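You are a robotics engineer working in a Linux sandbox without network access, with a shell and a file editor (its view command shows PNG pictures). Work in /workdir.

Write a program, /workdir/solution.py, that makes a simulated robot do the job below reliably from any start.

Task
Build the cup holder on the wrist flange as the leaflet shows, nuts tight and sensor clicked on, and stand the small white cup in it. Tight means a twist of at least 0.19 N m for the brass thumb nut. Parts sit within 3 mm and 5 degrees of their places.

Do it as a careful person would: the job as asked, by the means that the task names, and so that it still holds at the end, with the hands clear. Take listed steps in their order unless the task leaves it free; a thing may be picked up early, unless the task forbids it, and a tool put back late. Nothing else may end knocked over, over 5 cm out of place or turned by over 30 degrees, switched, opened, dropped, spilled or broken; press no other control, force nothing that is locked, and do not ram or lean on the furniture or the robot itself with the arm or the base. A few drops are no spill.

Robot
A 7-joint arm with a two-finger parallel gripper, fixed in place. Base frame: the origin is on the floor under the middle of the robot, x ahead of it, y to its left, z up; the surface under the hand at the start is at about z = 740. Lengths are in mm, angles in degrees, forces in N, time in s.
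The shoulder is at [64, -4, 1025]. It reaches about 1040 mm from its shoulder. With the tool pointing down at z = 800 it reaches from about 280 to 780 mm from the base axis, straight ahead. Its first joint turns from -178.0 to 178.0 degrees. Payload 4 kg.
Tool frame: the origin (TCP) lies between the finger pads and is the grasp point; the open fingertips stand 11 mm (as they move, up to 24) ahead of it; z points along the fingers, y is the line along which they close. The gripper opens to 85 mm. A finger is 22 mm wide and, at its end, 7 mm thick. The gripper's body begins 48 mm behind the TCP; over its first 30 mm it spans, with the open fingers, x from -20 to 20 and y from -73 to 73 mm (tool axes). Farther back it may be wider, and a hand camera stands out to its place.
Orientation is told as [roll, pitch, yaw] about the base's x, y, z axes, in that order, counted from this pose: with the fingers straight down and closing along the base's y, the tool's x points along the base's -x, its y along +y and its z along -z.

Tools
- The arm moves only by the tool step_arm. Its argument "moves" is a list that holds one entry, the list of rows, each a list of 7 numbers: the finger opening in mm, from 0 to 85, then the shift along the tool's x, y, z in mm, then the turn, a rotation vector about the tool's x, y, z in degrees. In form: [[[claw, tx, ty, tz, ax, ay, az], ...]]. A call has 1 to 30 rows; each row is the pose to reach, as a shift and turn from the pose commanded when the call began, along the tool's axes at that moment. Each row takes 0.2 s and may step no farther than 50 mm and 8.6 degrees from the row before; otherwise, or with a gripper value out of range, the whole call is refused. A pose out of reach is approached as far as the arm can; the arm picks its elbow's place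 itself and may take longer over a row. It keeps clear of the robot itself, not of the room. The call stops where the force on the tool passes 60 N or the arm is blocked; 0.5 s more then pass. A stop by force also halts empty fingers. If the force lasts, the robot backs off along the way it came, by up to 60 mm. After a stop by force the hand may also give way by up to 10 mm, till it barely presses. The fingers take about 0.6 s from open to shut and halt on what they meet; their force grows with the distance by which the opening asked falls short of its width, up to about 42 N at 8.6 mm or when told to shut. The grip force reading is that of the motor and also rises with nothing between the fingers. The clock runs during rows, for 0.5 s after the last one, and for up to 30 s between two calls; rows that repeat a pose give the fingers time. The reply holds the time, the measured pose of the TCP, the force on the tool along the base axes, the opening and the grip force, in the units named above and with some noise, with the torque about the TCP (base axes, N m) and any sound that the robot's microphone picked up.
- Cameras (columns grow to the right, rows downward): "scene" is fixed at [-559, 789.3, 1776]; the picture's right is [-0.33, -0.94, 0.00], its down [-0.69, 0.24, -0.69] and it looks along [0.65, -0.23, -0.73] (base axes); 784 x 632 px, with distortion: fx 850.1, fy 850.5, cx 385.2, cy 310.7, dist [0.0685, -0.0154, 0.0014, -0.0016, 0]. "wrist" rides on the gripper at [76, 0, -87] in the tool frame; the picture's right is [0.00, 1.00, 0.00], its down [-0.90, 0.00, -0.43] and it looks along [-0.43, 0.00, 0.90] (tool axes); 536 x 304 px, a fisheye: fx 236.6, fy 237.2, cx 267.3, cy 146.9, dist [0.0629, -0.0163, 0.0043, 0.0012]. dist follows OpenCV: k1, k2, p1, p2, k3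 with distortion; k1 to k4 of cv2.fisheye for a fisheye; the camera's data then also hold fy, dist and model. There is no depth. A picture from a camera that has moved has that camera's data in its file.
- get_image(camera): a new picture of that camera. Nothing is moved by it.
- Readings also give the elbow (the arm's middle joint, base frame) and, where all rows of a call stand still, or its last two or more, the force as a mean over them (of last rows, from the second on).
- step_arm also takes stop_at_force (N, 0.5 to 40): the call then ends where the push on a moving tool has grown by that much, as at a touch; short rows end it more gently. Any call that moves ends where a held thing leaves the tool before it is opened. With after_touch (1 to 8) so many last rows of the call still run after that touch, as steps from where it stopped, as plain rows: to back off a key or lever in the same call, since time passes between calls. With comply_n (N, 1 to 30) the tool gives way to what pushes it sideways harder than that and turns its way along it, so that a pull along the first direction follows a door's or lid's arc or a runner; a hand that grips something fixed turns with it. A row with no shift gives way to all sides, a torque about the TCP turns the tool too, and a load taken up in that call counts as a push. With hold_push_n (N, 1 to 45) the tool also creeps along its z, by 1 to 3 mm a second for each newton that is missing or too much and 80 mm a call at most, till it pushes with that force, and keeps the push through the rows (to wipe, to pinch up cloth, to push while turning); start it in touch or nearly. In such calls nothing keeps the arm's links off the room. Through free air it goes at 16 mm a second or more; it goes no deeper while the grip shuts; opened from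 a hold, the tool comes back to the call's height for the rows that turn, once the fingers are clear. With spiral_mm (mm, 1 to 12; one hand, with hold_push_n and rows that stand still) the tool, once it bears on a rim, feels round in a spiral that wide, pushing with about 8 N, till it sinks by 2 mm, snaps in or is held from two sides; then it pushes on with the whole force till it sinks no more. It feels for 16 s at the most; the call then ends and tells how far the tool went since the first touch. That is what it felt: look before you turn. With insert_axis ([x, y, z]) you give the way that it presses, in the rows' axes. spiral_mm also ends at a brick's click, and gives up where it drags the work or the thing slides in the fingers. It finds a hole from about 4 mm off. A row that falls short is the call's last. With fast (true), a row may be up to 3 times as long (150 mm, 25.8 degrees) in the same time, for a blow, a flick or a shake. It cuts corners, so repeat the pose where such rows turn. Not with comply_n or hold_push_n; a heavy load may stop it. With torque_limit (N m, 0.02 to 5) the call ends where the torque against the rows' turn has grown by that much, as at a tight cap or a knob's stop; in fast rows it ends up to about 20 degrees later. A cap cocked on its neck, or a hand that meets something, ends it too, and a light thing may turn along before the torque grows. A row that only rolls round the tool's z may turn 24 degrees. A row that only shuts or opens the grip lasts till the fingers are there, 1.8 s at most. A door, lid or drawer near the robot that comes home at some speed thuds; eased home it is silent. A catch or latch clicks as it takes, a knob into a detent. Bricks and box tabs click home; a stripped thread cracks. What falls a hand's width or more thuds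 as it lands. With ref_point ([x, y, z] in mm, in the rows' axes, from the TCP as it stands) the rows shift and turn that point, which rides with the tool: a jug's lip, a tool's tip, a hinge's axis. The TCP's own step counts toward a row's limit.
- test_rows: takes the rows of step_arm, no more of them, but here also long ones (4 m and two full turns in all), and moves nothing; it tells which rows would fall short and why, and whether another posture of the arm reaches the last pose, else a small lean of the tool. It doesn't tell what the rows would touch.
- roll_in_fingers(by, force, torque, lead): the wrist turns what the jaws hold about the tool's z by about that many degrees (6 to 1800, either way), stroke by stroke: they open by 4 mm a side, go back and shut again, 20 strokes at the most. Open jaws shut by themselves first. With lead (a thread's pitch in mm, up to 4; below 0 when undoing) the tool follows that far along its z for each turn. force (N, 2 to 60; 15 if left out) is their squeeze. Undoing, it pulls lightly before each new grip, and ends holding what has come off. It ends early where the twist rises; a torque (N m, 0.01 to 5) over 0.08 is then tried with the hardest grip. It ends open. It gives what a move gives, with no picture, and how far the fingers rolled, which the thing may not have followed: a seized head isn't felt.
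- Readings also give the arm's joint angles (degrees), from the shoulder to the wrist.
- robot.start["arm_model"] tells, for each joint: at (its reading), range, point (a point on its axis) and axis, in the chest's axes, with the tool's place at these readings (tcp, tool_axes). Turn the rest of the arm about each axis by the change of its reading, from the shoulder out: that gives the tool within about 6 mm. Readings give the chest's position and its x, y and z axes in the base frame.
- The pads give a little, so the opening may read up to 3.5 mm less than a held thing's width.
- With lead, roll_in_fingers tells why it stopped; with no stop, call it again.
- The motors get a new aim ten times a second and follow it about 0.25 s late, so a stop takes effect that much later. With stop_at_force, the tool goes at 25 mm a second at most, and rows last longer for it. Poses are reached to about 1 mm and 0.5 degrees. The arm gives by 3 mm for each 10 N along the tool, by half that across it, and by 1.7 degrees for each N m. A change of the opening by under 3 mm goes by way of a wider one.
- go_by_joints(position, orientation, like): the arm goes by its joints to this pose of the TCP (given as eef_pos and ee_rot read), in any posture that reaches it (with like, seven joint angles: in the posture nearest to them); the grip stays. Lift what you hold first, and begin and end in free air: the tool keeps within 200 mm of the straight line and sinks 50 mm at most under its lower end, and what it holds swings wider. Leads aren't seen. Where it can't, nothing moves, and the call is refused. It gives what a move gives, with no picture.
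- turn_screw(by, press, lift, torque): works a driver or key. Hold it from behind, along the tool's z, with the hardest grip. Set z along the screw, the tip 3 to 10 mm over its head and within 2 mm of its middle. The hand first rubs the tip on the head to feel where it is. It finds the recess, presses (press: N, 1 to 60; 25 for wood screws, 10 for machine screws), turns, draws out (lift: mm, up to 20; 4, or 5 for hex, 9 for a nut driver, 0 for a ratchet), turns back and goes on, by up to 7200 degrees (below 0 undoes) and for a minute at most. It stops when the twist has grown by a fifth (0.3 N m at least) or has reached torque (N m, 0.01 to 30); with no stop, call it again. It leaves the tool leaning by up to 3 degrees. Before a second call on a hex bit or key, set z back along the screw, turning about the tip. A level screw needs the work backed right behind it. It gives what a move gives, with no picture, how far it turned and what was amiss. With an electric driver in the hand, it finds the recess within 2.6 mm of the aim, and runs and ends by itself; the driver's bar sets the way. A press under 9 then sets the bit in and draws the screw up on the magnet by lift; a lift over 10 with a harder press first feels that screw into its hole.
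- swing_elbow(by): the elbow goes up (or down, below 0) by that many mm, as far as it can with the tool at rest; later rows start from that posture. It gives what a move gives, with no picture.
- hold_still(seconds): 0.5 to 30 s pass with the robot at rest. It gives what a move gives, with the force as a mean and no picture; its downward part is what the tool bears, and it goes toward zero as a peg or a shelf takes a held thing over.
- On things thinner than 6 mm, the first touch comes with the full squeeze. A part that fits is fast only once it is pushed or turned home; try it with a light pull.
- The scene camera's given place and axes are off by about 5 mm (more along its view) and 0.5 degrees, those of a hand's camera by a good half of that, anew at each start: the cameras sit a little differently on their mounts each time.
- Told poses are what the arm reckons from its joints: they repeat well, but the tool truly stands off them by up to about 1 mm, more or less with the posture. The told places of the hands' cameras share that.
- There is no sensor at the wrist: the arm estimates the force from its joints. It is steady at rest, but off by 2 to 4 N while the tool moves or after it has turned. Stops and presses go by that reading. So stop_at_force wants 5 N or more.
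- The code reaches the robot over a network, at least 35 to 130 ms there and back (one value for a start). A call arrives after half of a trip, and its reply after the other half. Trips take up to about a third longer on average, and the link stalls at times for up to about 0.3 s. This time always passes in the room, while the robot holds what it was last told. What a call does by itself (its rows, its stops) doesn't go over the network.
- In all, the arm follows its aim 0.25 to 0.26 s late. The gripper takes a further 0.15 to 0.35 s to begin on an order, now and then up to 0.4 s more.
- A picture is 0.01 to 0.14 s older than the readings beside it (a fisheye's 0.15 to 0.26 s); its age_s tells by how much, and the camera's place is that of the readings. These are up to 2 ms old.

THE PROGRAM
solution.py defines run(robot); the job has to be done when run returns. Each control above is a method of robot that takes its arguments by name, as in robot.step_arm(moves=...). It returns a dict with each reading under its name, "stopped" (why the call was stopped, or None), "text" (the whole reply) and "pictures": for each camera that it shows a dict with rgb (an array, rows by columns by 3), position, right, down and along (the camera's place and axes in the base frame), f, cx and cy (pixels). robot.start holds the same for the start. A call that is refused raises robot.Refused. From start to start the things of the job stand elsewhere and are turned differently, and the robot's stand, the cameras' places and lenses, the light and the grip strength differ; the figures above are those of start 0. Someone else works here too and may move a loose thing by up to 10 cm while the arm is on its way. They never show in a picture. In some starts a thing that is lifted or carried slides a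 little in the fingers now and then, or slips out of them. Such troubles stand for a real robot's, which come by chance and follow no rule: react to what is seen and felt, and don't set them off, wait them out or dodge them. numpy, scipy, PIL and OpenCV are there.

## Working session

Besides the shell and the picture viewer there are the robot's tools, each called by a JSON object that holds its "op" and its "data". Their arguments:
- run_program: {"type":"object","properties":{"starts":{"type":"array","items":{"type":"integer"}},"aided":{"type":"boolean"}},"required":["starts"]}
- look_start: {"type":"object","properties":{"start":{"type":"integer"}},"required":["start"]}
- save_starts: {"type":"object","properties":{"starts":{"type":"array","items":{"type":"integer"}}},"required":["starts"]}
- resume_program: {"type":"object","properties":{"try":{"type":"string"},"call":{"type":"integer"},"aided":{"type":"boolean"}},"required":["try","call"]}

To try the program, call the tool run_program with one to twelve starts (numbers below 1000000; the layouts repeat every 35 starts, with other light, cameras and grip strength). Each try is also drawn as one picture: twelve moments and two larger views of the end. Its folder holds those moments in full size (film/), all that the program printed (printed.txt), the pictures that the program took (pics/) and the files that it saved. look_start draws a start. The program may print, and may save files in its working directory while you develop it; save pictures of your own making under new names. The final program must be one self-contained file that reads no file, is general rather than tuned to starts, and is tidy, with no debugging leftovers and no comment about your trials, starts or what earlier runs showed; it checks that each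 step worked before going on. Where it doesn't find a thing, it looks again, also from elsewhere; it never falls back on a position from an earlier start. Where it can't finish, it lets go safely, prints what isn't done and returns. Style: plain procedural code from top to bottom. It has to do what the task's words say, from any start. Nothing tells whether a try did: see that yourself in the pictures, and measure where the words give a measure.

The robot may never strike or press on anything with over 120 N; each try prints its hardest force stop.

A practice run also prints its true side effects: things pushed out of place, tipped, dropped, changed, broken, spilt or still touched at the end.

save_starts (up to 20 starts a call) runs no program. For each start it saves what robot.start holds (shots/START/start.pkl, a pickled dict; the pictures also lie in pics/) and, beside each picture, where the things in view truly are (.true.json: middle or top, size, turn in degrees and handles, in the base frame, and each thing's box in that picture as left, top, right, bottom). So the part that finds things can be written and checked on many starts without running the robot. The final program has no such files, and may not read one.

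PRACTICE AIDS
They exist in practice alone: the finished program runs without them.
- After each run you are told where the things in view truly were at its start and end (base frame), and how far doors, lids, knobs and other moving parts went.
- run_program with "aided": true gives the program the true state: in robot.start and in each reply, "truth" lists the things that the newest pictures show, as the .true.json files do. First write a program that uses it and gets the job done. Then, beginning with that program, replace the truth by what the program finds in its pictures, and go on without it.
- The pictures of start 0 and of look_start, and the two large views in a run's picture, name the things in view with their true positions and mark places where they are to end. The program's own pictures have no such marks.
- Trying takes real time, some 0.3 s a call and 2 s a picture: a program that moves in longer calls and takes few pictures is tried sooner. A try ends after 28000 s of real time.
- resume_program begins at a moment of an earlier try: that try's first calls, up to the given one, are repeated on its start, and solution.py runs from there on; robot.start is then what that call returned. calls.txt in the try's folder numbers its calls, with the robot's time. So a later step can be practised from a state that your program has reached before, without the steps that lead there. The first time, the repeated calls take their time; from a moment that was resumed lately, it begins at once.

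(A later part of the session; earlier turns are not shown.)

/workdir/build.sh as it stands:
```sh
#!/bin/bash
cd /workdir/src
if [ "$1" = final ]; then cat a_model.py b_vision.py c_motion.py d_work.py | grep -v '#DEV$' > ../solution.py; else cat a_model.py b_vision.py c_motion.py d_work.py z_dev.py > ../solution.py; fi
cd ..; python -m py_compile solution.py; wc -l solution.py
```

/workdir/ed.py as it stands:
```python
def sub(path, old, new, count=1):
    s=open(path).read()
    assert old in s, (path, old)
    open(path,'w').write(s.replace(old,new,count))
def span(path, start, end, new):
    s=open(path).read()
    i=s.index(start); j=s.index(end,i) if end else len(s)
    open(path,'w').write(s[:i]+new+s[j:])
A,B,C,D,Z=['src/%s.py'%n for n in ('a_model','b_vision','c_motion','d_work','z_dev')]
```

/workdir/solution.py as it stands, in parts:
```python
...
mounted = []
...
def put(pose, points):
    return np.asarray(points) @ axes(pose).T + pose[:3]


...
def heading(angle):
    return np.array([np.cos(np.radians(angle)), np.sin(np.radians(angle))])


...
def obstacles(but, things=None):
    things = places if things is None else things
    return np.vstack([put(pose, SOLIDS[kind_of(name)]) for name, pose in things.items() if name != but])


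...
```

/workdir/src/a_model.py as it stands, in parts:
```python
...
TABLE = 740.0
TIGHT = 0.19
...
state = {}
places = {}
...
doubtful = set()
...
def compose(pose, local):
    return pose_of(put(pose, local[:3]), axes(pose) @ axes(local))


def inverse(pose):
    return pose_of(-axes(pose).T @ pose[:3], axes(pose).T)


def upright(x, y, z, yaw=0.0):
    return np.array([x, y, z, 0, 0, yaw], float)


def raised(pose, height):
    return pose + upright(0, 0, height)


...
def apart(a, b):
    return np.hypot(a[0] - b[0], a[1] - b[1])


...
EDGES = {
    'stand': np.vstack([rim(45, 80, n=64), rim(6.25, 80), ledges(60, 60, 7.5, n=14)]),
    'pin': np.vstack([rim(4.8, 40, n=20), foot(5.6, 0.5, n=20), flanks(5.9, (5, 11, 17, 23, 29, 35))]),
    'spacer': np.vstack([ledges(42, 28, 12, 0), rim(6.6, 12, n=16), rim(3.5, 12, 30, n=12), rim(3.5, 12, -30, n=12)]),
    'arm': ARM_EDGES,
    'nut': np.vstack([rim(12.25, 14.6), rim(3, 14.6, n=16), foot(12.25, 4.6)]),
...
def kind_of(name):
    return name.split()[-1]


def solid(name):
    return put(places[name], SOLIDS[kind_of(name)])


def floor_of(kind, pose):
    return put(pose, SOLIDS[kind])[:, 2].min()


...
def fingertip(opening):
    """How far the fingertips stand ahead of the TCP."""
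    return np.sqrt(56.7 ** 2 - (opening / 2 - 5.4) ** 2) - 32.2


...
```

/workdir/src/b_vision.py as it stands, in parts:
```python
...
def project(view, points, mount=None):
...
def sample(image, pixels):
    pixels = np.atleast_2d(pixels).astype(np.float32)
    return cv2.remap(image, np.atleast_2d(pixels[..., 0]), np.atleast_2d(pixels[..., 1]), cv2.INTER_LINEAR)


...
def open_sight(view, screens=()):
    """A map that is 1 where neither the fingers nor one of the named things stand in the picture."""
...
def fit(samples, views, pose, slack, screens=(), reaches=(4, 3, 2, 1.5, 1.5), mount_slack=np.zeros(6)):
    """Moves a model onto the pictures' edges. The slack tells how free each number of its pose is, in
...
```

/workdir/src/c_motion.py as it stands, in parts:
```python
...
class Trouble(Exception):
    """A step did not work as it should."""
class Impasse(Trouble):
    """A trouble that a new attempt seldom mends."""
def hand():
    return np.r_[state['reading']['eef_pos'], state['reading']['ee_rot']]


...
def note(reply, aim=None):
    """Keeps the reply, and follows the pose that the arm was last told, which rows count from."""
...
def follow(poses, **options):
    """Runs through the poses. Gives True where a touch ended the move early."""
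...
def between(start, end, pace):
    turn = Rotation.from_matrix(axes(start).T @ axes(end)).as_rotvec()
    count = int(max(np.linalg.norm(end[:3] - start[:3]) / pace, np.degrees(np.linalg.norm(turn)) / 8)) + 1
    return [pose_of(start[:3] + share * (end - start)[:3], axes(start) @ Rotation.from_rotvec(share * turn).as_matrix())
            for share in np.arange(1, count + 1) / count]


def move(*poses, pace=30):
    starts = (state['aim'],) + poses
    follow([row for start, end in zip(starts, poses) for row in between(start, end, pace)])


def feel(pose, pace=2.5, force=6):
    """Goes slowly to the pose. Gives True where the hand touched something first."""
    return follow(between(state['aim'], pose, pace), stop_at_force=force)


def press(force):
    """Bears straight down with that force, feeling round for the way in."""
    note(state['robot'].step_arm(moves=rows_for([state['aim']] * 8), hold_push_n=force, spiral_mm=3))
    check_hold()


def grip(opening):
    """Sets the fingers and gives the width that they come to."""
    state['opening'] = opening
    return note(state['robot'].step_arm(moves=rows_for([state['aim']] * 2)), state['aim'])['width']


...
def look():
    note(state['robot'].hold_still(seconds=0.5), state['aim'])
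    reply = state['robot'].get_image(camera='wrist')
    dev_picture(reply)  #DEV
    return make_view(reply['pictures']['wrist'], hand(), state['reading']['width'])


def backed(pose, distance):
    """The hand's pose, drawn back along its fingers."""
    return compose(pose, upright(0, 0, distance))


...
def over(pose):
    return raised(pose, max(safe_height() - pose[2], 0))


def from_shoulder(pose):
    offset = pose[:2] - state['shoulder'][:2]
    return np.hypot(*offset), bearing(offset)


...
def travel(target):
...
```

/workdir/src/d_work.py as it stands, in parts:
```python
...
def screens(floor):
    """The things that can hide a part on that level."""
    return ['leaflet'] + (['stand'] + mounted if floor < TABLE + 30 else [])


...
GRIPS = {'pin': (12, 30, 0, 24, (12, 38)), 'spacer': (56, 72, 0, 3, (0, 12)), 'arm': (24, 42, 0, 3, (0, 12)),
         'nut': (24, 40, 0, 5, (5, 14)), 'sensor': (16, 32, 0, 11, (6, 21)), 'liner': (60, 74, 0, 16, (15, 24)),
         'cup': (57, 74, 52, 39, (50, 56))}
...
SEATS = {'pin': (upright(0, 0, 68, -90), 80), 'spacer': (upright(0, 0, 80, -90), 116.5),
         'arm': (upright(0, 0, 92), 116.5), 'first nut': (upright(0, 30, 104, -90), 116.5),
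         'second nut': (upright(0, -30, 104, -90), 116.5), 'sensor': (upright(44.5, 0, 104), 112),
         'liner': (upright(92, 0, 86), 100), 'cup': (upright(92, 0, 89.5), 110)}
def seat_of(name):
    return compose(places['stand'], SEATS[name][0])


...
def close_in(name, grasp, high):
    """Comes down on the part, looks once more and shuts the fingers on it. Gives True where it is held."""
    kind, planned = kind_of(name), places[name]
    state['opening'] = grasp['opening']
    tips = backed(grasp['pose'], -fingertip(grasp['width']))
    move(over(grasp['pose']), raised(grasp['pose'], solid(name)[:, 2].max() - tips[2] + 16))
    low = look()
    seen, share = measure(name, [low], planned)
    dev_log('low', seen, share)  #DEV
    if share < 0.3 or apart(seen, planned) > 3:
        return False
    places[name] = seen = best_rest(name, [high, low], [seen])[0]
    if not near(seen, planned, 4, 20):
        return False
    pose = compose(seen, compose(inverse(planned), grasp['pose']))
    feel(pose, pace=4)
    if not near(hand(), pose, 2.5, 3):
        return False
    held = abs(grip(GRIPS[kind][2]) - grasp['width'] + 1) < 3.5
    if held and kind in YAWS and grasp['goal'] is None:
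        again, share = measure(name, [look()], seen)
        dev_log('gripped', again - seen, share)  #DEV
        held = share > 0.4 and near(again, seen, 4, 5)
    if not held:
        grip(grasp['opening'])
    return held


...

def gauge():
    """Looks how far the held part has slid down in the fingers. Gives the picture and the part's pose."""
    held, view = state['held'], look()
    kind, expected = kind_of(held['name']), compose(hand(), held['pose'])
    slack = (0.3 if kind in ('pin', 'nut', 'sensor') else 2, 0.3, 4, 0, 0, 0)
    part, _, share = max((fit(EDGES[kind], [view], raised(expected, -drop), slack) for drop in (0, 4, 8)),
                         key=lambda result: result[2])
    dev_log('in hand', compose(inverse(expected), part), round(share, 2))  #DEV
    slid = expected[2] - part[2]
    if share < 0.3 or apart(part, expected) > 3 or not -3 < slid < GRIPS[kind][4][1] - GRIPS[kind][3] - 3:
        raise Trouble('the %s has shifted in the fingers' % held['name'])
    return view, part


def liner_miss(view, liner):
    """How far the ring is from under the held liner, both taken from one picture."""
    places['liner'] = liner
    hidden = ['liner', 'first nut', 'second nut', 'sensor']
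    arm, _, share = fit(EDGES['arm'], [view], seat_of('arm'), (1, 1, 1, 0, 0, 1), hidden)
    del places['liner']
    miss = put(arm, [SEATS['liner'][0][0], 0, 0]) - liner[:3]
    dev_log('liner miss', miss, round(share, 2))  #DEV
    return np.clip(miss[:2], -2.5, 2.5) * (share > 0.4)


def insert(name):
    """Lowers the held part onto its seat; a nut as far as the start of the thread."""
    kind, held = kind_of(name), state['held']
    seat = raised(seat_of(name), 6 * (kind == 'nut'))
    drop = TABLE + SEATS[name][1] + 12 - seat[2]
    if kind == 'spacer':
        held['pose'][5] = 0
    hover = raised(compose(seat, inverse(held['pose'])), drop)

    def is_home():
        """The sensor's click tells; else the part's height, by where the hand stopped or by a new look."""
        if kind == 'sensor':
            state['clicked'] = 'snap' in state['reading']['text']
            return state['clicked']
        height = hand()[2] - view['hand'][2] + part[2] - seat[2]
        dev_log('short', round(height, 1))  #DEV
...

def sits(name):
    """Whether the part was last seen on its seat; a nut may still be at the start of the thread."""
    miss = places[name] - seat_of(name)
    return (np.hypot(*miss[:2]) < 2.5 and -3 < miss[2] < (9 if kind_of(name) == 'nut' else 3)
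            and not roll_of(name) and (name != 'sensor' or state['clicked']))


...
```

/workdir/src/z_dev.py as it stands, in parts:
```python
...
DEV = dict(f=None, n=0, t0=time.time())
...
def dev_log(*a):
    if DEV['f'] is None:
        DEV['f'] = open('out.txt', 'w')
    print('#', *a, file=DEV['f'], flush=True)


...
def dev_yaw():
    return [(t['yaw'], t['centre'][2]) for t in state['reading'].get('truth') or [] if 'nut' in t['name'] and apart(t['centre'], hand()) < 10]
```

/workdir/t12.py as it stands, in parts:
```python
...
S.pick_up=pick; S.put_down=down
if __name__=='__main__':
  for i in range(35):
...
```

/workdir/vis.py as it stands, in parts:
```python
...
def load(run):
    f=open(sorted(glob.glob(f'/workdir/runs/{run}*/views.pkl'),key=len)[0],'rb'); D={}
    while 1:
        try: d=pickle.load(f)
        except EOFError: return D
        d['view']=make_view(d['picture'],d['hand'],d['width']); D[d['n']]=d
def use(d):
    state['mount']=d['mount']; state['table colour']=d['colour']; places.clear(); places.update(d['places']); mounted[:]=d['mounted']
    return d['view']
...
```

View /workdir/v/pins.png

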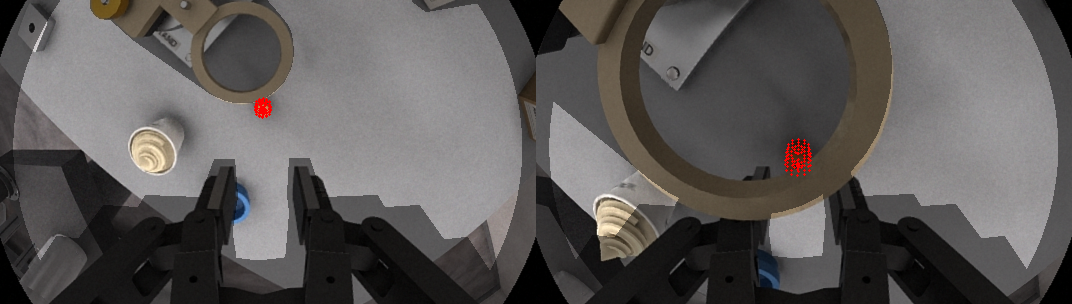

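```bash
cd /workdir && cp -r src src_v4 && cat > /tmp/e.py <<'E'
from ed import *
span(D,'def gauge():','def sits(name):','''def gauge():
    """Looks how far the held part has slid in the fingers. Gives the picture and the part's pose."""
    held, view = state['held'], look()
    kind, expected = kind_of(held['name']), compose(hand(), held['pose'])
    slack = (0.3 if kind in ('pin', 'nut', 'sensor') else 2, 0.3, 4, 0, 0, 0)
    part, _, share = max((fit(EDGES[kind], [view], raised(expected, -drop), slack) for drop in (-4, 0, 4, 8)),
                         key=lambda result: result[2] - abs(result[0][2] - expected[2]) / 40)
    dev_log('in hand', compose(inverse(expected), part), round(share, 2))  #DEV
    slid = expected[2] - part[2]
    if share < 0.3 or apart(part, expected) > 3 or not -6 < slid < GRIPS[kind][4][1] - GRIPS[kind][3] - 3:
        raise Trouble('the %s has shifted in the fingers' % held['name'])
    return view, part


def hook_in(view, liner):
    """Dips the held liner's edge into the ring, draws it to the ring's wall and sets it upright there."""
    places['liner'] = liner
    hidden = ['liner', 'first nut', 'second nut', 'sensor']
    arm, _, share = fit(EDGES['arm'], [view], seat_of('arm'), (1, 1, 1, 0, 0, 1), hidden)
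    del places['liner']
    mouth = compose(arm if share > 0.4 else seat_of('arm'), upright(92, 0, 8))
    mouth[:2] += state.get('bias', 0)  #DEV
    dev_log('liner miss', mouth - liner, round(share, 2))  #DEV
    steps = np.array([(3, 0, 7, 0, -8, 0), (3, 0, 1, 0, -8, 0), (-1, 0, 1, 0, -8, 0), (-0.5, 0, -3, 0, 0, 0),
                      (0, 0, -4, 0, 0, 0)])
    move(*(compose(compose(mouth, step), compose(inverse(liner), view['hand'])) for step in steps), pace=1)


def insert(name):
    """Lowers the held part onto its seat; a nut as far as the start of the thread."""
    kind, held = kind_of(name), state['held']
    seat = raised(seat_of(name), 6 * (kind == 'nut'))
    if kind == 'spacer':
        held['pose'][5] = 0
    home = compose(seat, inverse(held['pose']))
    hover = raised(home, TABLE + SEATS[name][1] + 12 - seat[2])

    def is_home():
        """The sensor's click tells; else the part's height, by where the hand stopped or by a new look."""
        if kind == 'sensor':
            state['clicked'] = 'snap' in state['reading']['text']
            return state['clicked']
        height, play = hand()[2] - view['hand'][2] + part[2] - seat[2], {'cup': 12, 'liner': 7}.get(kind, 2.5)
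        dev_log('short', round(height, 1))  #DEV
        return height < play or gauge()[1][2] < seat[2] + play

    travel(over(hover))
    move(hover)
    view, part = gauge()
    if kind == 'liner':
        hook_in(view, part)
    feel(raised(state['aim'], home[2] - 3 - max(part[2] - seat[2] - hover[2] + home[2], 0) - state['aim'][2]))
    if is_home():
        return
    if kind not in ('liner', 'cup'):
        press(25 if kind == 'sensor' else 12)
        if is_home():
            return
    raise Trouble('the %s does not go onto its seat' % name)


def roll_on(by):
    """Rolls the nut on in the fingers. Gives True where it stopped against the twist that is asked."""
    reply = note(state['robot'].roll_in_fingers(by=by, lead=1, torque=1.3 * TIGHT))
    dev_log('rolled', reply['stopped'], dev_yaw())  #DEV
    why = reply['stopped'] or ''
    return 'torque asked' in why or any(float(twist) >= TIGHT for twist in re.findall(r'([\\d.]+) N m', why))


def wring(pose):
    """Takes the nut squarely and gives it a turn with the hardest grip."""
    state['opening'] = 40
    travel(over(pose))
    move(raised(pose, 16))
    feel(pose)
    grip(0)
    follow(between(state['aim'], state['aim'] + upright(0, 0, 0, -90), 9))
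    grip(34)


def tighten(name):
    """Runs the nut down till it stops against the twist, wrings it, and sees that it stops once more."""
    pose = backed(raised(seat_of(name), 5), fingertip(24))
    pose[5] = from_shoulder(pose)[1] + 240
    if np.linalg.norm(hand()[:3] - pose[:3]) > 14:
        wring(pose)
    if not any(roll_on(1800) for _ in range(7)):
        doubtful.add(name)
        raise Impasse('the %s does not come tight' % name)
    for _ in range(3):
        wring(pose)
        if roll_on(540):
            break


''')
sub(D,'''    feel(raised(state['aim'], home[2] - 3 - max(part[2] - seat[2] - hover[2] + home[2], 0) - state['aim'][2]))
''','''    feel(raised(state['aim'], view['hand'][2] - part[2] + seat[2] - 3 - state['aim'][2]))
''')
sub(D,'''    home = compose(seat, inverse(held['pose']))
    hover = raised(home, TABLE + SEATS[name][1] + 12 - seat[2])
''','''    hover = raised(compose(seat, inverse(held['pose'])), TABLE + SEATS[name][1] + 12 - seat[2])
''')
sub(D,'''    if share < 0.3 or apart(seen, planned) > 3:
        return False
''','''    in_sight = sample(open_sight(low, screens(floor_of(kind, planned))), project(low, solid(name))).mean()
    if share < 0.3 and in_sight > 0.4 or apart(seen, planned) > 3:
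        return False
''')
E
python /tmp/e.py && ./build.sh && grep -n "liner miss" -B12 runs/021_start100/out.txt | head -30 | cut -c1-200; wc -l runs/021_start100/calls.txt; grep -n "" runs/021_start100/calls.txt | sed -n '1,6p'; grep -n roll_in runs/021_start101/calls.txt | head -5;  grep -n roll_in runs/021_start7/calls.txt | head -4
```

```text
1381 solution.py
373-#    rest liner [639.77 199.7  740.     0.    -0.     0.  ] share 0.99 merit 1.05
374-#    rest liner [637.86 197.85 764.   180.     0.   180.  ] share 0.23 merit 0.23
375-#     close_in>feel>follow 717.2 [639.4, 199.4, 774.2] [-0.2, -0.1, -164.9] F [-1.2, 0.7, 0.1] Tz -0.03 w 74.8 0.0 j [-1, 1, 57, -4]   
376-#     pick_up>close_in>grip 719.3 [639.5, 198.9, 774.9] [0.0, 0.2, -165.0] F [-1.3, 1.5, 0.2] Tz -0.08 w 58.8 30.6 j [-1, 1, 56, -4]   
377-# held {'pose': array([ -0.35,   0.  , -34.9 ,  -0.  ,  -0.2 ,   0.  ]), 'width': 58.8, 'opening': 74, 'spin': np.float64(195.0222519026707), 'goal': None, 'cost': np.float64(0.42980631519556367),
378-#     pick_up>move>follow 721.7 [638.7, 199.3, 929.3] [0.0, 0.1, -165.0] F [-0.5, -0.2, -0.7] Tz -0.14 w 58.8 30.2 j [-1, 1, 76, -4]   HELD liner [ -0.4  -0.6 -22.3] tilt 0
379-#     insert>travel>follow 725.9 [483.5, 366.2, 929.8] [-0.1, 0.3, -45.3] F [-0.9, 5.0, 2.3] Tz -0.17 w 58.8 30.3 j [-30, 20, 72, 80]   HELD liner [ -1.5  -0.5 -22.8] tilt 0
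380-#     insert>move>follow 726.9 [482.4, 366.2, 886.4] [-0.1, 0.2, -45.3] F [-2.1, 5.2, 1.3] Tz -0.14 w 58.4 29.8 j [-29, 22, 66, 78]   HELD liner [ -1.5  -0.4 -23.4] tilt 0
381-#     insert>gauge>look 728.0 [482.6, 366.1, 886.7] [-0.1, 0.2, -45.3] F [-2.1, 5.3, 0.8] Tz -0.15 w 58.4 29.8 j [-29, 22, 66, 78]   HELD liner [ -1.    0.2 -23.7] tilt 0
382-# picture 47 wall 1050
383-#       truth pin[417, 431, 828]/-13/0 plate[417, 431, 826]/-45/0 arm[452, 397, 842]/-45/0 liner[482, 367, 863]/-12/0 nut[438, 453, 851]/65/0 nut[396, 410, 851]/-142/0 sensor[448, 401, 856]/127/0
384-# in hand [-0.4  -0.07 -0.63 -0.   -0.    0.  ] 0.94
385:# liner miss [  0.2    0.09 -19.44] 0.88
386-#     insert>move>follow 729.0 [482.6, 366.1, 886.7] [-0.1, 0.2, -45.3] F [-2.1, 5.4, 1.0] Tz -0.17 w 58.4 30.1 j [-29, 22, 66, 78]   HELD liner [ -1.    0.2 -23.7] tilt 0
387-#     insert>feel>follow 730.9 [483.7, 366.5, 875.6] [-0.1, 0.2, -45.3] F [2.6, 1.0, 3.4] Tz -0.05 w 58.4 30.1 j [-28, 22, 64, 78] ["stopped in row 6: the force on the tool changed by as much as w
388-# short 14.1
389-#     is_home>gauge>look 732.0 [483.7, 366.6, 875.6] [-0.1, 0.2, -45.3] F [2.7, 0.9, 3.2] Tz -0.03 w 58.4 30.7 j [-28, 22, 64, 78]   HELD liner [ -0.7  -0.2 -23.6] tilt 0
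390-# picture 48 wall 1060
391-#       truth pin[417, 431, 828]/-13/0 plate[417, 431, 826]/-45/0 arm[452, 397, 842]/-45/0 liner[483, 367, 852]/-12/0 nut[438, 453, 851]/65/0 nut[396, 410, 851]/-142/0 sensor[448, 401, 856]/127/0
392-# in hand [-0.65 -0.01 -0.32 -0.   -0.    0.  ] 0.96
393-#     insert>move>follow 733.0 [482.0, 365.4, 886.4] [-0.1, 0.3, -44.8] F [0.5, 0.3, 2.2] Tz -0.03 w 58.4 30.1 j [-29, 22, 66, 79]   HELD liner [ -1.   -0.2 -23.4] tilt 0
394-#     insert>gauge>look 734.1 [482.0, 365.6, 886.3] [-0.1, 0.2, -44.8] F [0.5, 0.8, 2.5] Tz 0.05 w 58.4 30.4 j [-29, 22, 66, 79]   HELD liner [ -0.9  -0.4 -23.3] tilt 0
395-# picture 49 wall 1064
396-#       truth pin[417, 431, 828]/-13/0 plate[417, 431, 826]/-45/0 arm[452, 397, 842]/-45/0 liner[481, 366, 863]/-11/0 nut[438, 453, 851]/65/0 nut[396, 410, 851]/-142/0 sensor[448, 401, 856]/127/0
397-# in hand [-0.47 -0.23 -0.13 -0.    0.    0.  ] 0.94
398:# liner miss [  0.82   0.41 -19.27] 0.91
320 runs/021_start100/calls.txt
1:1 4.3 s go_by_joints
2:2 5.4 s hold_still
3:3 5.5 s get_image
4:4 5.6 s test_rows
5:5 8.0 s step_arm
6:6 9.1 s hold_still
185:185 286.5 s roll_in_fingers
186:186 358.9 s roll_in_fingers
187:187 399.1 s roll_in_fingers
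197:197 458.9 s roll_in_fingers
198:198 537.8 s roll_in_fingers
255:255 429.5 s roll_in_fingers
256:256 501.6 s roll_in_fingers
257:257 553.6 s roll_in_fingers
266:266 593.2 s roll_in_fingers
```

```bash
cd /workdir && grep -n -E " 72[5-9]\.[0-9] s" runs/021_start100/calls.txt; cat > mkstate.py <<'E'
import sys,pickle
from vis import *
def dump(run,n):
    d=load(run)[n]
    return '''
def restore(robot):
    import pickle
    d = pickle.loads(%r)
    places.clear(); places.update(d['places']); mounted[:] = d['mounted']; doubtful.clear()
    spread = put(inverse(places['stand']), pickle.loads(%r))[:, :2]
    state.update(robot=robot, opening=0 if d['held'] else 85, held=d['held'], clicked='sensor' in mounted, mount=d['mount'], shoulder=np.array([64., -4, 1025]), centre=places['stand'][:3], table=(spread.min(0), spread.max(0)))
    state['table colour'] = d['colour']
    note(robot.start)
''' % (pickle.dumps({k:d[k] for k in ('places','mounted','held','mount','colour')}), pickle.dumps(span(run)))
def span(run):
    D=load(run); d=next(d for d in D.values() if len(d['places'])>=11); use(d); return obstacles(None)[::7]
if __name__=='__main__': print(dump(sys.argv[1],int(sys.argv[2])))
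E
./build.sh; python mkstate.py 021_start100 47 > /tmp/st.py; cat /tmp/st.py >> solution.py; cat >> solution.py <<'E'

def run(robot):
    restore(robot)
    hover = state['aim'].copy()
    def truth():
        t = [t for t in state['reading']['truth'] if 'liner' in t['name']][0]
        return np.round(put(inverse(places['stand']), t['centre']), 1), t['tilt'], state['reading']['wrist_force']
    for r, a in [(0, 0)] + [(1.2, a) for a in range(0, 360, 45)] + [(2.0, a) for a in range(0, 360, 45)]:
        state['bias'] = r * heading(a + places['stand'][5])
        move(hover)
        view, part = gauge()
        hook_in(view, part)
        t1 = truth()
        hit = feel(raised(state['aim'], view['hand'][2] - part[2] + seat_of('liner')[2] + 3 - state['aim'][2]))
        print(r, a, 'in hand', compose(inverse(compose(view['hand'], state['held']['pose'])), part)[:3], t1, hit, truth())
        move(raised(state['aim'], 16), pace=4)
E
```

```text
263:263 725.9 s step_arm
264:264 726.9 s step_arm
265:265 728.0 s hold_still
266:266 728.1 s get_image
267:267 729.0 s step_arm
1381 solution.py
```

{"op": "resume_program", "data": {"try": "021_start100", "call": 265, "aided": true}}

```text
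start 100: the program crashed; ended at 813 s after 52 calls; force stops 0; side effects: holder liner is still touched; picture: runs/022_start100/film.png
truly, at the start (base frame, mm): brass centring pin middle [229.0, 798.0, 760.0], turned 72.0 degrees; black spacer plate middle [146.0, 518.0, 746.0], turned 8.0 degrees; beige ring arm middle [334.0, 574.0, 750.0], turned 144.0 degrees; blue ring liner middle [640.0, 200.0, 752.0], turned -134.0 degrees; small white vanilla cup middle [754.0, 217.0, 781.0], turned -120.0 degrees; brass thumb nut middle [415.0, 226.0, 747.0], turned 68.0 degrees; brass thumb nut middle [512.0, 175.0, 747.0], turned -127.0 degrees; orange cup sensor middle [519.0, 370.0, 751.0], turned -10.0 degrees
truly, at the end (base frame, mm): brass centring pin middle [417.0, 431.0, 828.0], turned -13.0 degrees; black spacer plate middle [417.0, 431.0, 826.0], turned -45.0 degrees; beige ring arm middle [452.0, 397.0, 842.0], turned -45.0 degrees; blue ring liner middle [482.0, 366.0, 864.0], turned -12.0 degrees; small white vanilla cup middle [754.0, 217.0, 781.0], turned -120.0 degrees; brass thumb nut middle [438.0, 453.0, 851.0], turned 65.0 degrees; brass thumb nut middle [396.0, 410.0, 851.0], turned -141.0 degrees; orange cup sensor middle [448.0, 401.0, 856.0], turned 127.0 degrees; leaflet middle [636.0, 636.0, 873.0], turned -45.0 degrees; steel pin block middle [191.0, 431.0, 748.0], turned -45.0 degrees
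0 0 in hand [-0.49 -0.2  -0.72] (array([ 91.1,   0.2, 107. ]), 0, [-1.2, 5.5, 1.9]) False (array([ 91.1,   0.2, 101. ]), 0, [-0.3, 0.1, 0.1])
1.2 0 in hand [-0.41 -0.2  -0.53] (array([ 91.8,  -0.5, 108. ]), 0, [-0.3, 0.5, 1.1]) False (array([ 91.1,   0.2, 101. ]), 0, [-2.2, 0.9, -0.9])
1.2 45 in hand [-0.57 -0.06 -0.32] (array([ 91.8,   0.9, 112. ]), 0, [-1.3, -1.5, 6.9]) True (array([ 91.8,   0.9, 111. ]), 5, [0.8, -1.3, -0.8])
1.2 90 in hand [ 0.82 -0.06  0.34] (array([ 90.4,   0.9, 110. ]), 5, [-0.9, -4.1, 3.3]) True (array([ 90.4,   0.9, 110. ]), 5, [-1.1, -0.9, -0.5])
1.2 135 in hand [1.17 0.01 0.02] (array([ 89.7,   0.2, 108. ]), 5, [-0.8, -1.8, 0.6]) False (array([ 91.1,   0.2, 101. ]), 5, [2.5, -5.4, 2.4])
1.2 180 in hand [ 1.2  -0.12  0.11] (array([ 89.7,   0.2, 108. ]), 5, [3.1, -5.5, 2.0]) False (array([ 90.4,  -0.5, 101. ]), 5, [3.4, -4.2, 2.1])
1.2 225 in hand [ 0.99 -0.    0.01] (array([ 89.7,   0.2, 109. ]), 5, [2.7, 0.3, -0.4]) False (array([ 90.4,  -0.5, 101. ]), 5, [4.0, -2.8, 1.0])
Traceback (most recent call last):
  File "solution.py", line 1402, in run
    view, part = gauge()
                 ~~~~~^^
  File "solution.py", line 1164, in gauge
    raise Trouble('the %s has shifted in the fingers' % held['name'])
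<run_path>.Trouble: the liner has shifted in the fingers
```

```bash
cd /workdir && grep -v -E "truth|picture" runs/022_start100/out.txt | cut -c1-190 | sed -n 1,70p
```

```text
#     run>restore 728.0 [482.7, 366.1, 886.7] [-0.1, 0.2, -45.3] F [-2.1, 5.3, 0.8] Tz -0.15 w 58.4 29.6 j [-29, 22, 66, 78]   HELD liner [ -1.    0.2 -23.7] tilt 0
#     run>move>follow 728.8 [482.7, 366.1, 886.7] [-0.1, 0.2, -45.3] F [-2.1, 5.4, 0.9] Tz -0.14 w 58.4 30.0 j [-29, 22, 66, 78]   HELD liner [ -1.    0.2 -23.7] tilt 0
#     run>gauge>look 729.9 [482.7, 366.1, 886.7] [-0.1, 0.2, -45.3] F [-2.1, 5.4, 1.0] Tz -0.21 w 58.4 29.9 j [-29, 22, 66, 78]   HELD liner [ -1.    0.2 -23.7] tilt 0
# in hand [-0.49 -0.2  -0.72 -0.   -0.    0.  ] 0.96
# liner miss [  0.22   0.08 -11.39   0.1   -0.     0.4 ] 0.89
#     hook_in>move>follow 734.9 [480.6, 368.4, 874.2] [0.2, -4.3, -44.9] F [0.2, 5.3, 2.7] Tz -0.32 w 58.4 30.2 j [-26, 25, 64, 75]   HELD liner [ -1.2  -0.1 -23.2] tilt 4
#     hook_in>move>follow 736.7 [483.1, 366.4, 871.0] [0.2, 0.2, -44.9] F [-1.2, 5.5, 1.9] Tz 0.02 w 58.4 30.3 j [-29, 22, 63, 78]   HELD liner [ -1.1  -0.4 -24. ] tilt 0
#     run>feel>follow 737.9 [483.0, 366.4, 864.4] [0.3, 0.2, -44.9] F [-0.3, 0.1, 0.1] Tz -0.07 w 58.4 30.2 j [-28, 23, 62, 78]   HELD liner [ -1.1  -0.4 -23.4] tilt 0
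#     run>move>follow 739.5 [483.2, 366.3, 880.3] [0.3, 0.2, -44.9] F [0.4, -1.2, 0.6] Tz -0.28 w 58.4 29.9 j [-29, 22, 64, 78]   HELD liner [ -1.3  -0.5 -23.3] tilt 0
#     run>move>follow 740.3 [482.7, 366.4, 887.1] [-0.2, -0.1, -44.9] F [-0.2, -0.7, -0.3] Tz -0.23 w 58.4 30.0 j [-29, 22, 66, 79]   HELD liner [ -1.    0.  -24.1] tilt 0
#     run>gauge>look 741.4 [482.6, 366.4, 887.0] [-0.2, -0.1, -44.9] F [0.0, -0.4, 0.2] Tz -0.18 w 58.4 30.0 j [-29, 22, 66, 79]   HELD liner [ -0.9   0.1 -24. ] tilt 0
# in hand [-0.41 -0.2  -0.53  0.   -0.    0.  ] 0.96
# liner miss [  1.01  -0.71 -11.77   0.2    0.3   -0.04] 0.93
#     hook_in>move>follow 746.3 [481.6, 367.2, 873.8] [0.2, -3.2, -44.9] F [-0.3, 0.4, -0.9] Tz -0.13 w 58.4 30.4 j [-27, 25, 64, 76]   HELD liner [ -0.9   0.1 -23.8] tilt 3
#     hook_in>move>follow 747.9 [483.2, 365.9, 871.7] [0.0, 0.2, -44.9] F [-0.3, 0.5, 1.1] Tz -0.18 w 58.4 30.4 j [-29, 23, 64, 78]   HELD liner [ -0.8  -0.8 -23.7] tilt 0
#     run>feel>follow 749.9 [483.5, 365.6, 864.2] [-0.1, 0.3, -44.9] F [-2.2, 0.9, -0.9] Tz 0.07 w 58.4 30.2 j [-29, 23, 63, 78]   HELD liner [ -1.9  -0.  -23.2] tilt 0
#     run>move>follow 751.5 [484.1, 365.1, 880.5] [0.0, 0.1, -44.9] F [-0.1, 0.9, -2.1] Tz -0.11 w 58.4 30.5 j [-29, 22, 65, 79]   HELD liner [ -1.4  -0.1 -23.5] tilt 0
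#     run>move>follow 752.3 [483.0, 366.1, 886.9] [-0.1, 0.1, -45.4] F [1.2, 0.3, -0.5] Tz 0.03 w 58.4 30.5 j [-29, 22, 66, 78]   HELD liner [ -1.3  -0.  -23.9] tilt 0
#     run>gauge>look 753.4 [483.1, 365.9, 886.6] [-0.1, 0.1, -45.4] F [0.7, 0.1, -0.5] Tz 0.07 w 58.4 30.1 j [-29, 22, 66, 78]   HELD liner [ -1.5   0.  -23.6] tilt 0
# in hand [-0.57 -0.06 -0.32  0.    0.    0.  ] 0.96
# liner miss [  0.85   0.24 -11.51   0.1    0.1    0.43] 0.9
#     hook_in>move>follow 758.3 [482.4, 368.5, 875.7] [-0.2, -4.1, -44.9] F [0.9, -2.2, 1.1] Tz -0.09 w 58.4 29.9 j [-27, 25, 65, 75]   HELD liner [ -1.6  -0.6 -23.6] tilt 4
#     hook_in>move>follow 760.1 [483.9, 366.4, 875.3] [0.1, -0.1, -44.9] F [-1.3, -1.5, 6.9] Tz 0.11 w 58.4 29.7 j [-29, 23, 64, 78]   HELD liner [ -1.1  -0.3 -23.3] tilt 0
#     run>feel>follow 761.4 [483.8, 366.5, 873.7] [-0.2, 0.2, -44.9] F [0.8, -1.3, -0.8] Tz -0.08 w 58.4 30.2 j [-29, 23, 64, 78] ["stopped in row 3: the force on the tool changed by as much
#     run>move>follow 763.8 [483.5, 366.4, 889.8] [-0.1, 0.1, -44.9] F [-0.7, 0.0, -1.4] Tz -0.17 w 58.4 29.7 j [-29, 22, 66, 79]   HELD liner [ -0.7   0.1 -22.8] tilt 5
#     run>move>follow 764.7 [482.2, 365.5, 886.2] [-0.2, 0.1, -45.4] F [-0.5, -0.1, -1.7] Tz -0.06 w 58.4 29.8 j [-29, 22, 66, 78]   HELD liner [ -0.5   0.3 -23.2] tilt 5
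#     run>gauge>look 765.8 [482.4, 365.6, 886.4] [-0.1, 0.1, -45.4] F [-0.6, 0.2, -1.3] Tz -0.14 w 58.4 29.5 j [-29, 22, 66, 78]   HELD liner [ -0.5   0.  -23.4] tilt 5
# in hand [ 0.82 -0.06  0.34  0.    0.    0.  ] 0.54
# liner miss [  0.26   2.38 -11.91   0.1    0.1    0.47] 0.9
#     hook_in>move>follow 770.7 [479.8, 370.0, 874.4] [-0.1, -5.4, -44.8] F [-1.4, -3.5, 0.0] Tz -0.01 w 58.4 30.7 j [-26, 26, 65, 74]   HELD liner [ -0.7   0.2 -23.4] tilt 11
#     hook_in>move>follow 772.7 [482.1, 367.7, 872.9] [0.1, 0.2, -44.9] F [-0.9, -4.1, 3.3] Tz -0.13 w 58.4 30.0 j [-29, 23, 64, 78]   HELD liner [ -0.2   0.1 -22.9] tilt 5
#     run>feel>follow 773.9 [481.9, 367.7, 872.5] [0.0, 0.2, -44.9] F [-1.1, -0.9, -0.5] Tz 0.12 w 58.4 29.9 j [-29, 23, 64, 78] ["stopped in row 3: the force on the tool changed by as much 
#     run>move>follow 775.5 [482.5, 368.2, 888.6] [0.1, 0.3, -44.9] F [0.0, -0.4, -2.0] Tz 0.07 w 58.4 30.0 j [-29, 22, 66, 78]   HELD liner [ -0.8   0.2 -22.6] tilt 5
#     run>move>follow 776.5 [483.1, 365.7, 886.4] [0.1, 0.2, -45.4] F [-0.8, 0.6, -0.2] Tz 0.08 w 58.4 30.6 j [-29, 22, 66, 78]   HELD liner [ -0.2   0.1 -23.4] tilt 5
#     run>gauge>look 777.6 [483.2, 365.9, 886.6] [0.1, 0.2, -45.4] F [-0.8, 0.6, -0.2] Tz 0.05 w 58.4 30.4 j [-29, 22, 66, 78]   HELD liner [ -0.1  -0.1 -22.6] tilt 5
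# in hand [ 1.17  0.01  0.02 -0.   -0.   -0.  ] 0.53
# liner miss [ -1.63   2.41 -11.78  -0.1   -0.     0.44] 0.93
#     hook_in>move>follow 782.5 [479.3, 370.2, 875.0] [-0.3, -5.6, -44.9] F [0.5, -2.7, -0.8] Tz -0.01 w 58.4 30.2 j [-26, 26, 65, 73]   HELD liner [ -0.9  -0.2 -23. ] tilt 11
#     hook_in>move>follow 784.5 [481.5, 367.6, 870.9] [0.0, 0.0, -45.1] F [-0.8, -1.8, 0.6] Tz 0.05 w 58.4 30.1 j [-29, 23, 64, 78]   HELD liner [ -0.6  -0.1 -22.9] tilt 5
#     run>feel>follow 785.8 [482.1, 367.3, 863.7] [0.0, 0.0, -45.2] F [2.5, -5.4, 2.4] Tz 0.12 w 58.4 30.2 j [-29, 23, 63, 77]   HELD liner [  0.1  -0.3 -22.7] tilt 5
#     run>move>follow 787.4 [481.4, 369.5, 879.8] [0.1, 0.1, -45.0] F [0.8, -0.7, -1.0] Tz -0.07 w 58.4 30.4 j [-29, 23, 65, 78]   HELD liner [ -0.6   0.  -22.8] tilt 5
#     run>move>follow 788.2 [482.6, 367.3, 886.8] [-0.1, 0.5, -45.1] F [1.3, -1.8, 0.3] Tz 0.0 w 58.4 29.9 j [-30, 22, 66, 78]   HELD liner [ -0.7   0.1 -22.8] tilt 5
#     run>gauge>look 789.3 [482.5, 367.1, 886.4] [-0.2, 0.5, -45.1] F [1.4, -1.5, -0.1] Tz -0.04 w 58.4 30.4 j [-30, 22, 66, 78]   HELD liner [ -0.1  -0.3 -22.4] tilt 5
# in hand [ 1.2  -0.12  0.11  0.    0.   -0.  ] 0.54
# liner miss [ -1.75   1.1  -11.94   0.2   -0.3    0.07] 0.88
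#     hook_in>move>follow 794.2 [477.9, 371.0, 875.0] [0.1, -8.0, -45.2] F [3.5, -3.8, -0.7] Tz -0.07 w 58.4 29.7 j [-25, 28, 65, 71]   HELD liner [ -0.3   0.  -23.2] tilt 13
#     hook_in>move>follow 796.6 [481.3, 367.7, 871.2] [0.0, -0.1, -45.0] F [3.1, -5.5, 2.0] Tz -0.01 w 58.4 30.4 j [-29, 23, 64, 77]   HELD liner [ -0.5   0.  -23.2] tilt 5
#     run>feel>follow 797.8 [481.8, 367.1, 864.0] [0.0, -0.1, -45.1] F [3.4, -4.2, 2.1] Tz 0.09 w 58.4 30.6 j [-29, 23, 63, 77]   HELD liner [ -0.5  -0.6 -23. ] tilt 5
#     run>move>follow 799.5 [478.7, 370.1, 879.0] [-0.1, 0.5, -44.7] F [0.7, 1.1, -0.8] Tz -0.03 w 58.4 30.5 j [-30, 22, 65, 78]   HELD liner [ -0.9   0.2 -23. ] tilt 5
#     run>move>follow 800.3 [482.7, 365.7, 886.0] [0.0, 0.2, -45.3] F [0.8, 1.0, -2.5] Tz 0.0 w 58.4 30.5 j [-30, 22, 66, 78]   HELD liner [ -0.6  -0.3 -23. ] tilt 5
#     run>gauge>look 801.4 [482.6, 365.5, 886.3] [0.0, 0.1, -45.2] F [1.4, 0.7, -1.6] Tz 0.06 w 58.4 30.0 j [-30, 22, 66, 78]   HELD liner [ -0.7  -0.1 -22.3] tilt 5
# in hand [ 0.99 -0.    0.01  0.   -0.    0.  ] 0.54
# liner miss [ -2.39   1.7  -11.85   0.     0.1    0.26] 0.9
#     hook_in>move>follow 806.3 [478.6, 369.7, 874.8] [0.1, -5.5, -45.3] F [2.6, -0.3, -0.5] Tz -0.06 w 58.4 30.3 j [-26, 27, 64, 73]   HELD liner [ -0.   -0.2 -22.9] tilt 11
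#     hook_in>move>follow 808.3 [481.0, 367.3, 872.0] [0.1, 0.2, -45.0] F [2.7, 0.3, -0.4] Tz 0.03 w 58.4 30.5 j [-29, 23, 64, 78]   HELD liner [ -0.4   0.5 -23. ] tilt 5
#     run>feel>follow 809.5 [481.4, 366.8, 864.4] [0.2, 0.2, -45.1] F [4.0, -2.8, 1.0] Tz 0.08 w 58.4 30.1 j [-29, 23, 62, 77]   HELD liner [ -0.3  -0.2 -23.4] tilt 5
#     run>move>follow 811.1 [479.4, 367.8, 879.5] [0.1, 0.3, -44.9] F [-0.7, -1.9, -1.1] Tz -0.09 w 58.4 30.1 j [-30, 23, 64, 78]   HELD liner [ -0.3  -0.2 -22.5] tilt 5
#     run>move>follow 812.0 [482.3, 366.5, 886.5] [-0.4, 0.0, -45.5] F [-1.2, -2.4, -0.5] Tz -0.06 w 58.4 30.0 j [-29, 22, 66, 78]   HELD liner [  0.1  -0.4 -22.5] tilt 5
#     run>gauge>look 813.1 [482.3, 366.6, 886.5] [-0.4, 0.0, -45.5] F [-0.8, -2.1, -0.6] Tz -0.04 w 58.4 30.6 j [-29, 22, 66, 78]   HELD liner [  0.2  -0.5 -22.5] tilt 5
# in hand [-3.24 -0.08  4.2   0.   -0.    0.  ] 0.54
```

```bash
cd /workdir && sed -n '/^def hook_in/,/^def roll_on/p' src/d_work.py
```

```text
def hook_in(view, liner):
    """Dips the held liner's edge into the ring, draws it to the ring's wall and sets it upright there."""
    places['liner'] = liner
    hidden = ['liner', 'first nut', 'second nut', 'sensor']
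    arm, _, share = fit(EDGES['arm'], [view], seat_of('arm'), (1, 1, 1, 0, 0, 1), hidden)
    del places['liner']
    mouth = compose(arm if share > 0.4 else seat_of('arm'), upright(92, 0, 8))
    mouth[:2] += state.get('bias', 0)  #DEV
    dev_log('liner miss', mouth - liner, round(share, 2))  #DEV
    steps = np.array([(3, 0, 7, 0, -8, 0), (3, 0, 1, 0, -8, 0), (-1, 0, 1, 0, -8, 0), (-0.5, 0, -3, 0, 0, 0),
                      (0, 0, -4, 0, 0, 0)])
    move(*(compose(compose(mouth, step), compose(inverse(liner), view['hand'])) for step in steps), pace=1)


def insert(name):
    """Lowers the held part onto its seat; a nut as far as the start of the thread."""
    kind, held = kind_of(name), state['held']
    seat = raised(seat_of(name), 6 * (kind == 'nut'))
    if kind == 'spacer':
        held['pose'][5] = 0
    hover = raised(compose(seat, inverse(held['pose'])), TABLE + SEATS[name][1] + 12 - seat[2])

    def is_home():
        """The sensor's click tells; else the part's height, by where the hand stopped or by a new look."""
        if kind == 'sensor':
            state['clicked'] = 'snap' in state['reading']['text']
            return state['clicked']
        height, play = hand()[2] - view['hand'][2] + part[2] - seat[2], {'cup': 12, 'liner': 7}.get(kind, 2.5)
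        dev_log('short', round(height, 1))  #DEV
        return height < play or gauge()[1][2] < seat[2] + play

    travel(over(hover))
    move(hover)
    view, part = gauge()
    if kind == 'liner':
        hook_in(view, part)
    feel(raised(state['aim'], view['hand'][2] - part[2] + seat[2] - 3 - state['aim'][2]))
    if is_home():
        return
    if kind not in ('liner', 'cup'):
        press(25 if kind == 'sensor' else 12)
        if is_home():
            return
    raise Trouble('the %s does not go onto its seat' % name)


def roll_on(by):
```

```bash
cd /workdir && cat > /tmp/e.py <<'E'
from ed import *
span(D,"    steps = np.array([(3, 0, 7","    move(*(compose(compose(mouth",'''    steps = np.array([(3, 0, 7, 0, -8, 0), (3, 0, 1, 0, -8, 0), (0, 2, 0, 0, -8, 0), (0, -2, -1, 0, -8, 0),
                      (-1, 1, -2, 0, -8, 0), (-0.5, 0, -4, 0, 0, 0), (0, 0, -5, 0, 0, 0)])
''')
sub(D,"Dips the held liner's edge into the ring, draws it to the ring's wall and sets it upright there.","Dips the held liner's edge into the ring, rocks it against the ring's wall and sets it upright.")
sub(D,"else 2, 0.3, 4, 0, 0, 0)","else 2, 0.3, 4, 0, 4 * (kind == 'liner'), 0)")
E
python /tmp/e.py; cat > /tmp/exp.py <<'E'

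def run(robot):
    restore(robot)
    hover = state['aim'].copy()
    def truth():
        t = [t for t in state['reading']['truth'] if 'liner' in t['name']][0]
        return np.round(put(inverse(places['stand']), t['centre']), 1), t['tilt'], state['reading']['wrist_force']
    for r, a in [(0, 0)] + [(1.2, a) for a in range(0, 360, 45)] + [(2.0, a) for a in range(0, 360, 45)]:
        state['bias'] = r * heading(a + places['stand'][5])
        move(hover)
        view, part = gauge()
        hook_in(view, part)
        t1 = truth()
        hit = feel(raised(state['aim'], -6))
        print(r, a, 'in hand', compose(inverse(compose(view['hand'], state['held']['pose'])), part)[[0,1,2,4]], t1, hit, truth())
        move(raised(state['aim'], 16), pace=4)
E
./build.sh; cat /tmp/st.py /tmp/exp.py >> solution.py
```

```text
1381 solution.py
```

{"op": "resume_program", "data": {"try": "021_start100", "call": 265, "aided": true}}

```text
start 100: the program ran to its end; ended at 956 s after 119 calls; force stops 0; side effects: holder liner is still touched; picture: runs/023_start100/film.png
truly, at the start (base frame, mm): brass centring pin middle [229.0, 798.0, 760.0], turned 72.0 degrees; black spacer plate middle [146.0, 518.0, 746.0], turned 8.0 degrees; beige ring arm middle [334.0, 574.0, 750.0], turned 144.0 degrees; blue ring liner middle [640.0, 200.0, 752.0], turned -134.0 degrees; small white vanilla cup middle [754.0, 217.0, 781.0], turned -120.0 degrees; brass thumb nut middle [415.0, 226.0, 747.0], turned 68.0 degrees; brass thumb nut middle [512.0, 175.0, 747.0], turned -127.0 degrees; orange cup sensor middle [519.0, 370.0, 751.0], turned -10.0 degrees
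truly, at the end (base frame, mm): brass centring pin middle [417.0, 431.0, 828.0], turned -13.0 degrees; black spacer plate middle [417.0, 431.0, 826.0], turned -45.0 degrees; beige ring arm middle [452.0, 397.0, 842.0], turned -45.0 degrees; blue ring liner middle [483.0, 365.0, 863.0], turned -11.0 degrees; small white vanilla cup middle [754.0, 217.0, 781.0], turned -120.0 degrees; brass thumb nut middle [438.0, 453.0, 851.0], turned 65.0 degrees; brass thumb nut middle [396.0, 410.0, 851.0], turned -141.0 degrees; orange cup sensor middle [448.0, 401.0, 856.0], turned 127.0 degrees; leaflet middle [636.0, 636.0, 873.0], turned -45.0 degrees; steel pin block middle [191.0, 431.0, 748.0], turned -45.0 degrees
rray([ 91.1,   0.2, 100. ]), 0, [0.6, -0.9, 0.5])
1.2 0 in hand [-0.43 -0.31 -0.33 -0.02] (array([ 91.8,  -0.5, 107. ]), 0, [-1.7, 2.3, 1.1]) False (array([ 91.8,  -0.5, 101. ]), 0, [1.0, -0.6, 0.1])
1.2 45 in hand [-0.58 -0.06 -0.57 -0.06] (array([ 90.4,   0.9, 111. ]), 2, [-3.3, -3.0, 5.2]) True (array([ 90.4,   0.9, 109. ]), 6, [-2.5, 0.5, 2.1])
1.2 90 in hand [ 1.03 -0.3   0.62 -6.13] (array([ 91.1,   0.2, 107. ]), 1, [-1.4, -2.1, 2.7]) False (array([ 90.4,   0.9, 100. ]), 1, [0.1, -4.2, 0.1])
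1.2 135 in hand [ 0.99 -0.32  0.8  -6.19] (array([ 90.4,   0.9, 106. ]), 1, [2.1, -2.6, 0.6]) False (array([ 90.4,   0.9, 100. ]), 1, [0.0, -3.7, -0.1])
1.2 180 in hand [ 1.08 -0.2   0.71 -6.12] (array([ 90.4,  -0.5, 106. ]), 1, [-0.6, 0.0, -1.5]) False (array([ 90.4,  -0.5, 100. ]), 1, [2.3, -1.1, 0.6])
1.2 225 in hand [ 1.33 -0.2   0.6  -6.22] (array([ 90.4,  -0.5, 106. ]), 1, [3.4, -1.7, 0.4]) False (array([ 90.4,  -0.5, 100. ]), 1, [3.2, -2.4, 2.4])
1.2 270 in hand [ 0.4   0.06 -0.14 -5.51] (array([ 90.4,  -0.5, 107. ]), 0, [4.8, 0.3, -0.2]) False (array([ 90.4,  -0.5, 100. ]), 0, [0.7, 1.9, 0.3])
1.2 315 in hand [ 0.38 -0.2  -0.52 -5.55] (array([ 91.8,  -0.5, 107. ]), 0, [-2.0, 3.0, 3.5]) False (array([ 91.8,  -0.5, 100. ]), 0, [2.7, 3.2, -0.7])
2.0 0 in hand [ 0.51 -0.26 -0.49 -5.41] (array([ 92.5,   1.6, 111. ]), 1, [-0.9, -0.7, 7.2]) True (array([ 92.5,   0.2, 111. ]), 5, [-1.1, 0.9, 1.2])
2.0 45 in hand [ 1.34 -0.2   1.   -9.37] (array([ 91.1,   0.2, 111. ]), 3, [-6.2, -2.6, 10.2]) True (array([ 90.4,   0.9, 109. ]), 7, [-2.2, -0.7, 1.1])
2.0 90 in hand [  2.75  -0.44   2.29 -13.49] (array([ 90.4,   0.9, 102. ]), 3, [-1.3, -4.2, -0.8]) True (array([91.1,  0.2, 99. ]), 3, [-0.5, 0.0, 1.3])
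2.0 135 in hand [  2.75  -0.09   2.   -13.43] (array([ 90.4,   0.9, 106. ]), 3, [0.8, -2.7, 3.1]) False (array([ 90.4,   0.9, 100. ]), 3, [-2.2, -3.6, 0.9])
2.0 180 in hand [  2.63   0.07   2.17 -13.63] (array([ 90.4,   0.9, 105. ]), 3, [-0.6, -3.7, -0.2]) False (array([ 90.4,   0.9, 100. ]), 3, [1.0, -3.2, 1.4])
2.0 225 in hand [  2.7   -0.05   2.06 -13.56] (array([ 90.4,  -0.5, 106. ]), 3, [1.7, -2.1, 1.4]) False (array([ 90.4,  -0.5, 100. ]), 3, [3.2, 0.3, 0.4])
2.0 270 in hand [  2.67  -0.13   2.3  -13.7 ] (array([ 91.1,  -1.2, 105. ]), 3, [3.1, 2.2, 1.1]) False (array([ 91.1,  -1.2, 100. ]), 3, [2.2, 2.0, 0.8])
2.0 315 in hand [  2.81   0.18   2.39 -13.95] (array([ 91.8,  -0.5, 109. ]), 2, [-3.0, 2.8, 5.8]) True (array([ 91.1,   0.2, 108. ]), 4, [-0.6, 3.2, -1.9])
```

```bash
cd /workdir && cat > /tmp/e.py <<'E'
from ed import *
span(D,"    steps = np.array([(3, 0, 7","    move(*(compose(compose(mouth",'''    steps = np.array([(2.5, 0, 7, 0, -8, 0), (2.5, 0, 1, 0, -8, 0), (-0.5, 2, 0, 0, -8, 0), (-1, -2, -1, 0, -8, 0),
                      (-2, 1, -2, 0, -8, 0), (-1.8, 0, -5, 0, -2, 0), (-0.3, 0, -7, 0, 0, 0)])
''')
E
python /tmp/e.py; sed -i 's/raised(state\[.aim.\], -6)/raised(state["aim"], -4)/; s/print(r, a, .in hand., \(.*\)\[\[0,1,2,4\]\], t1, hit, truth())/print(r, a, \1[[2,4]], t1[0][2], t1[1], t1[2], hit, truth()[0][2])/' /tmp/exp.py; ./build.sh; cat /tmp/st.py /tmp/exp.py >> solution.py; tail -8 /tmp/exp.py
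```

```text
1381 solution.py
        state['bias'] = r * heading(a + places['stand'][5])
        move(hover)
        view, part = gauge()
        hook_in(view, part)
        t1 = truth()
        hit = feel(raised(state["aim"], -4))
        print(r, a, compose(inverse(compose(view['hand'], state['held']['pose'])), part)[[2,4]], t1[0][2], t1[1], t1[2], hit, truth()[0][2])
        move(raised(state['aim'], 16), pace=4)
```

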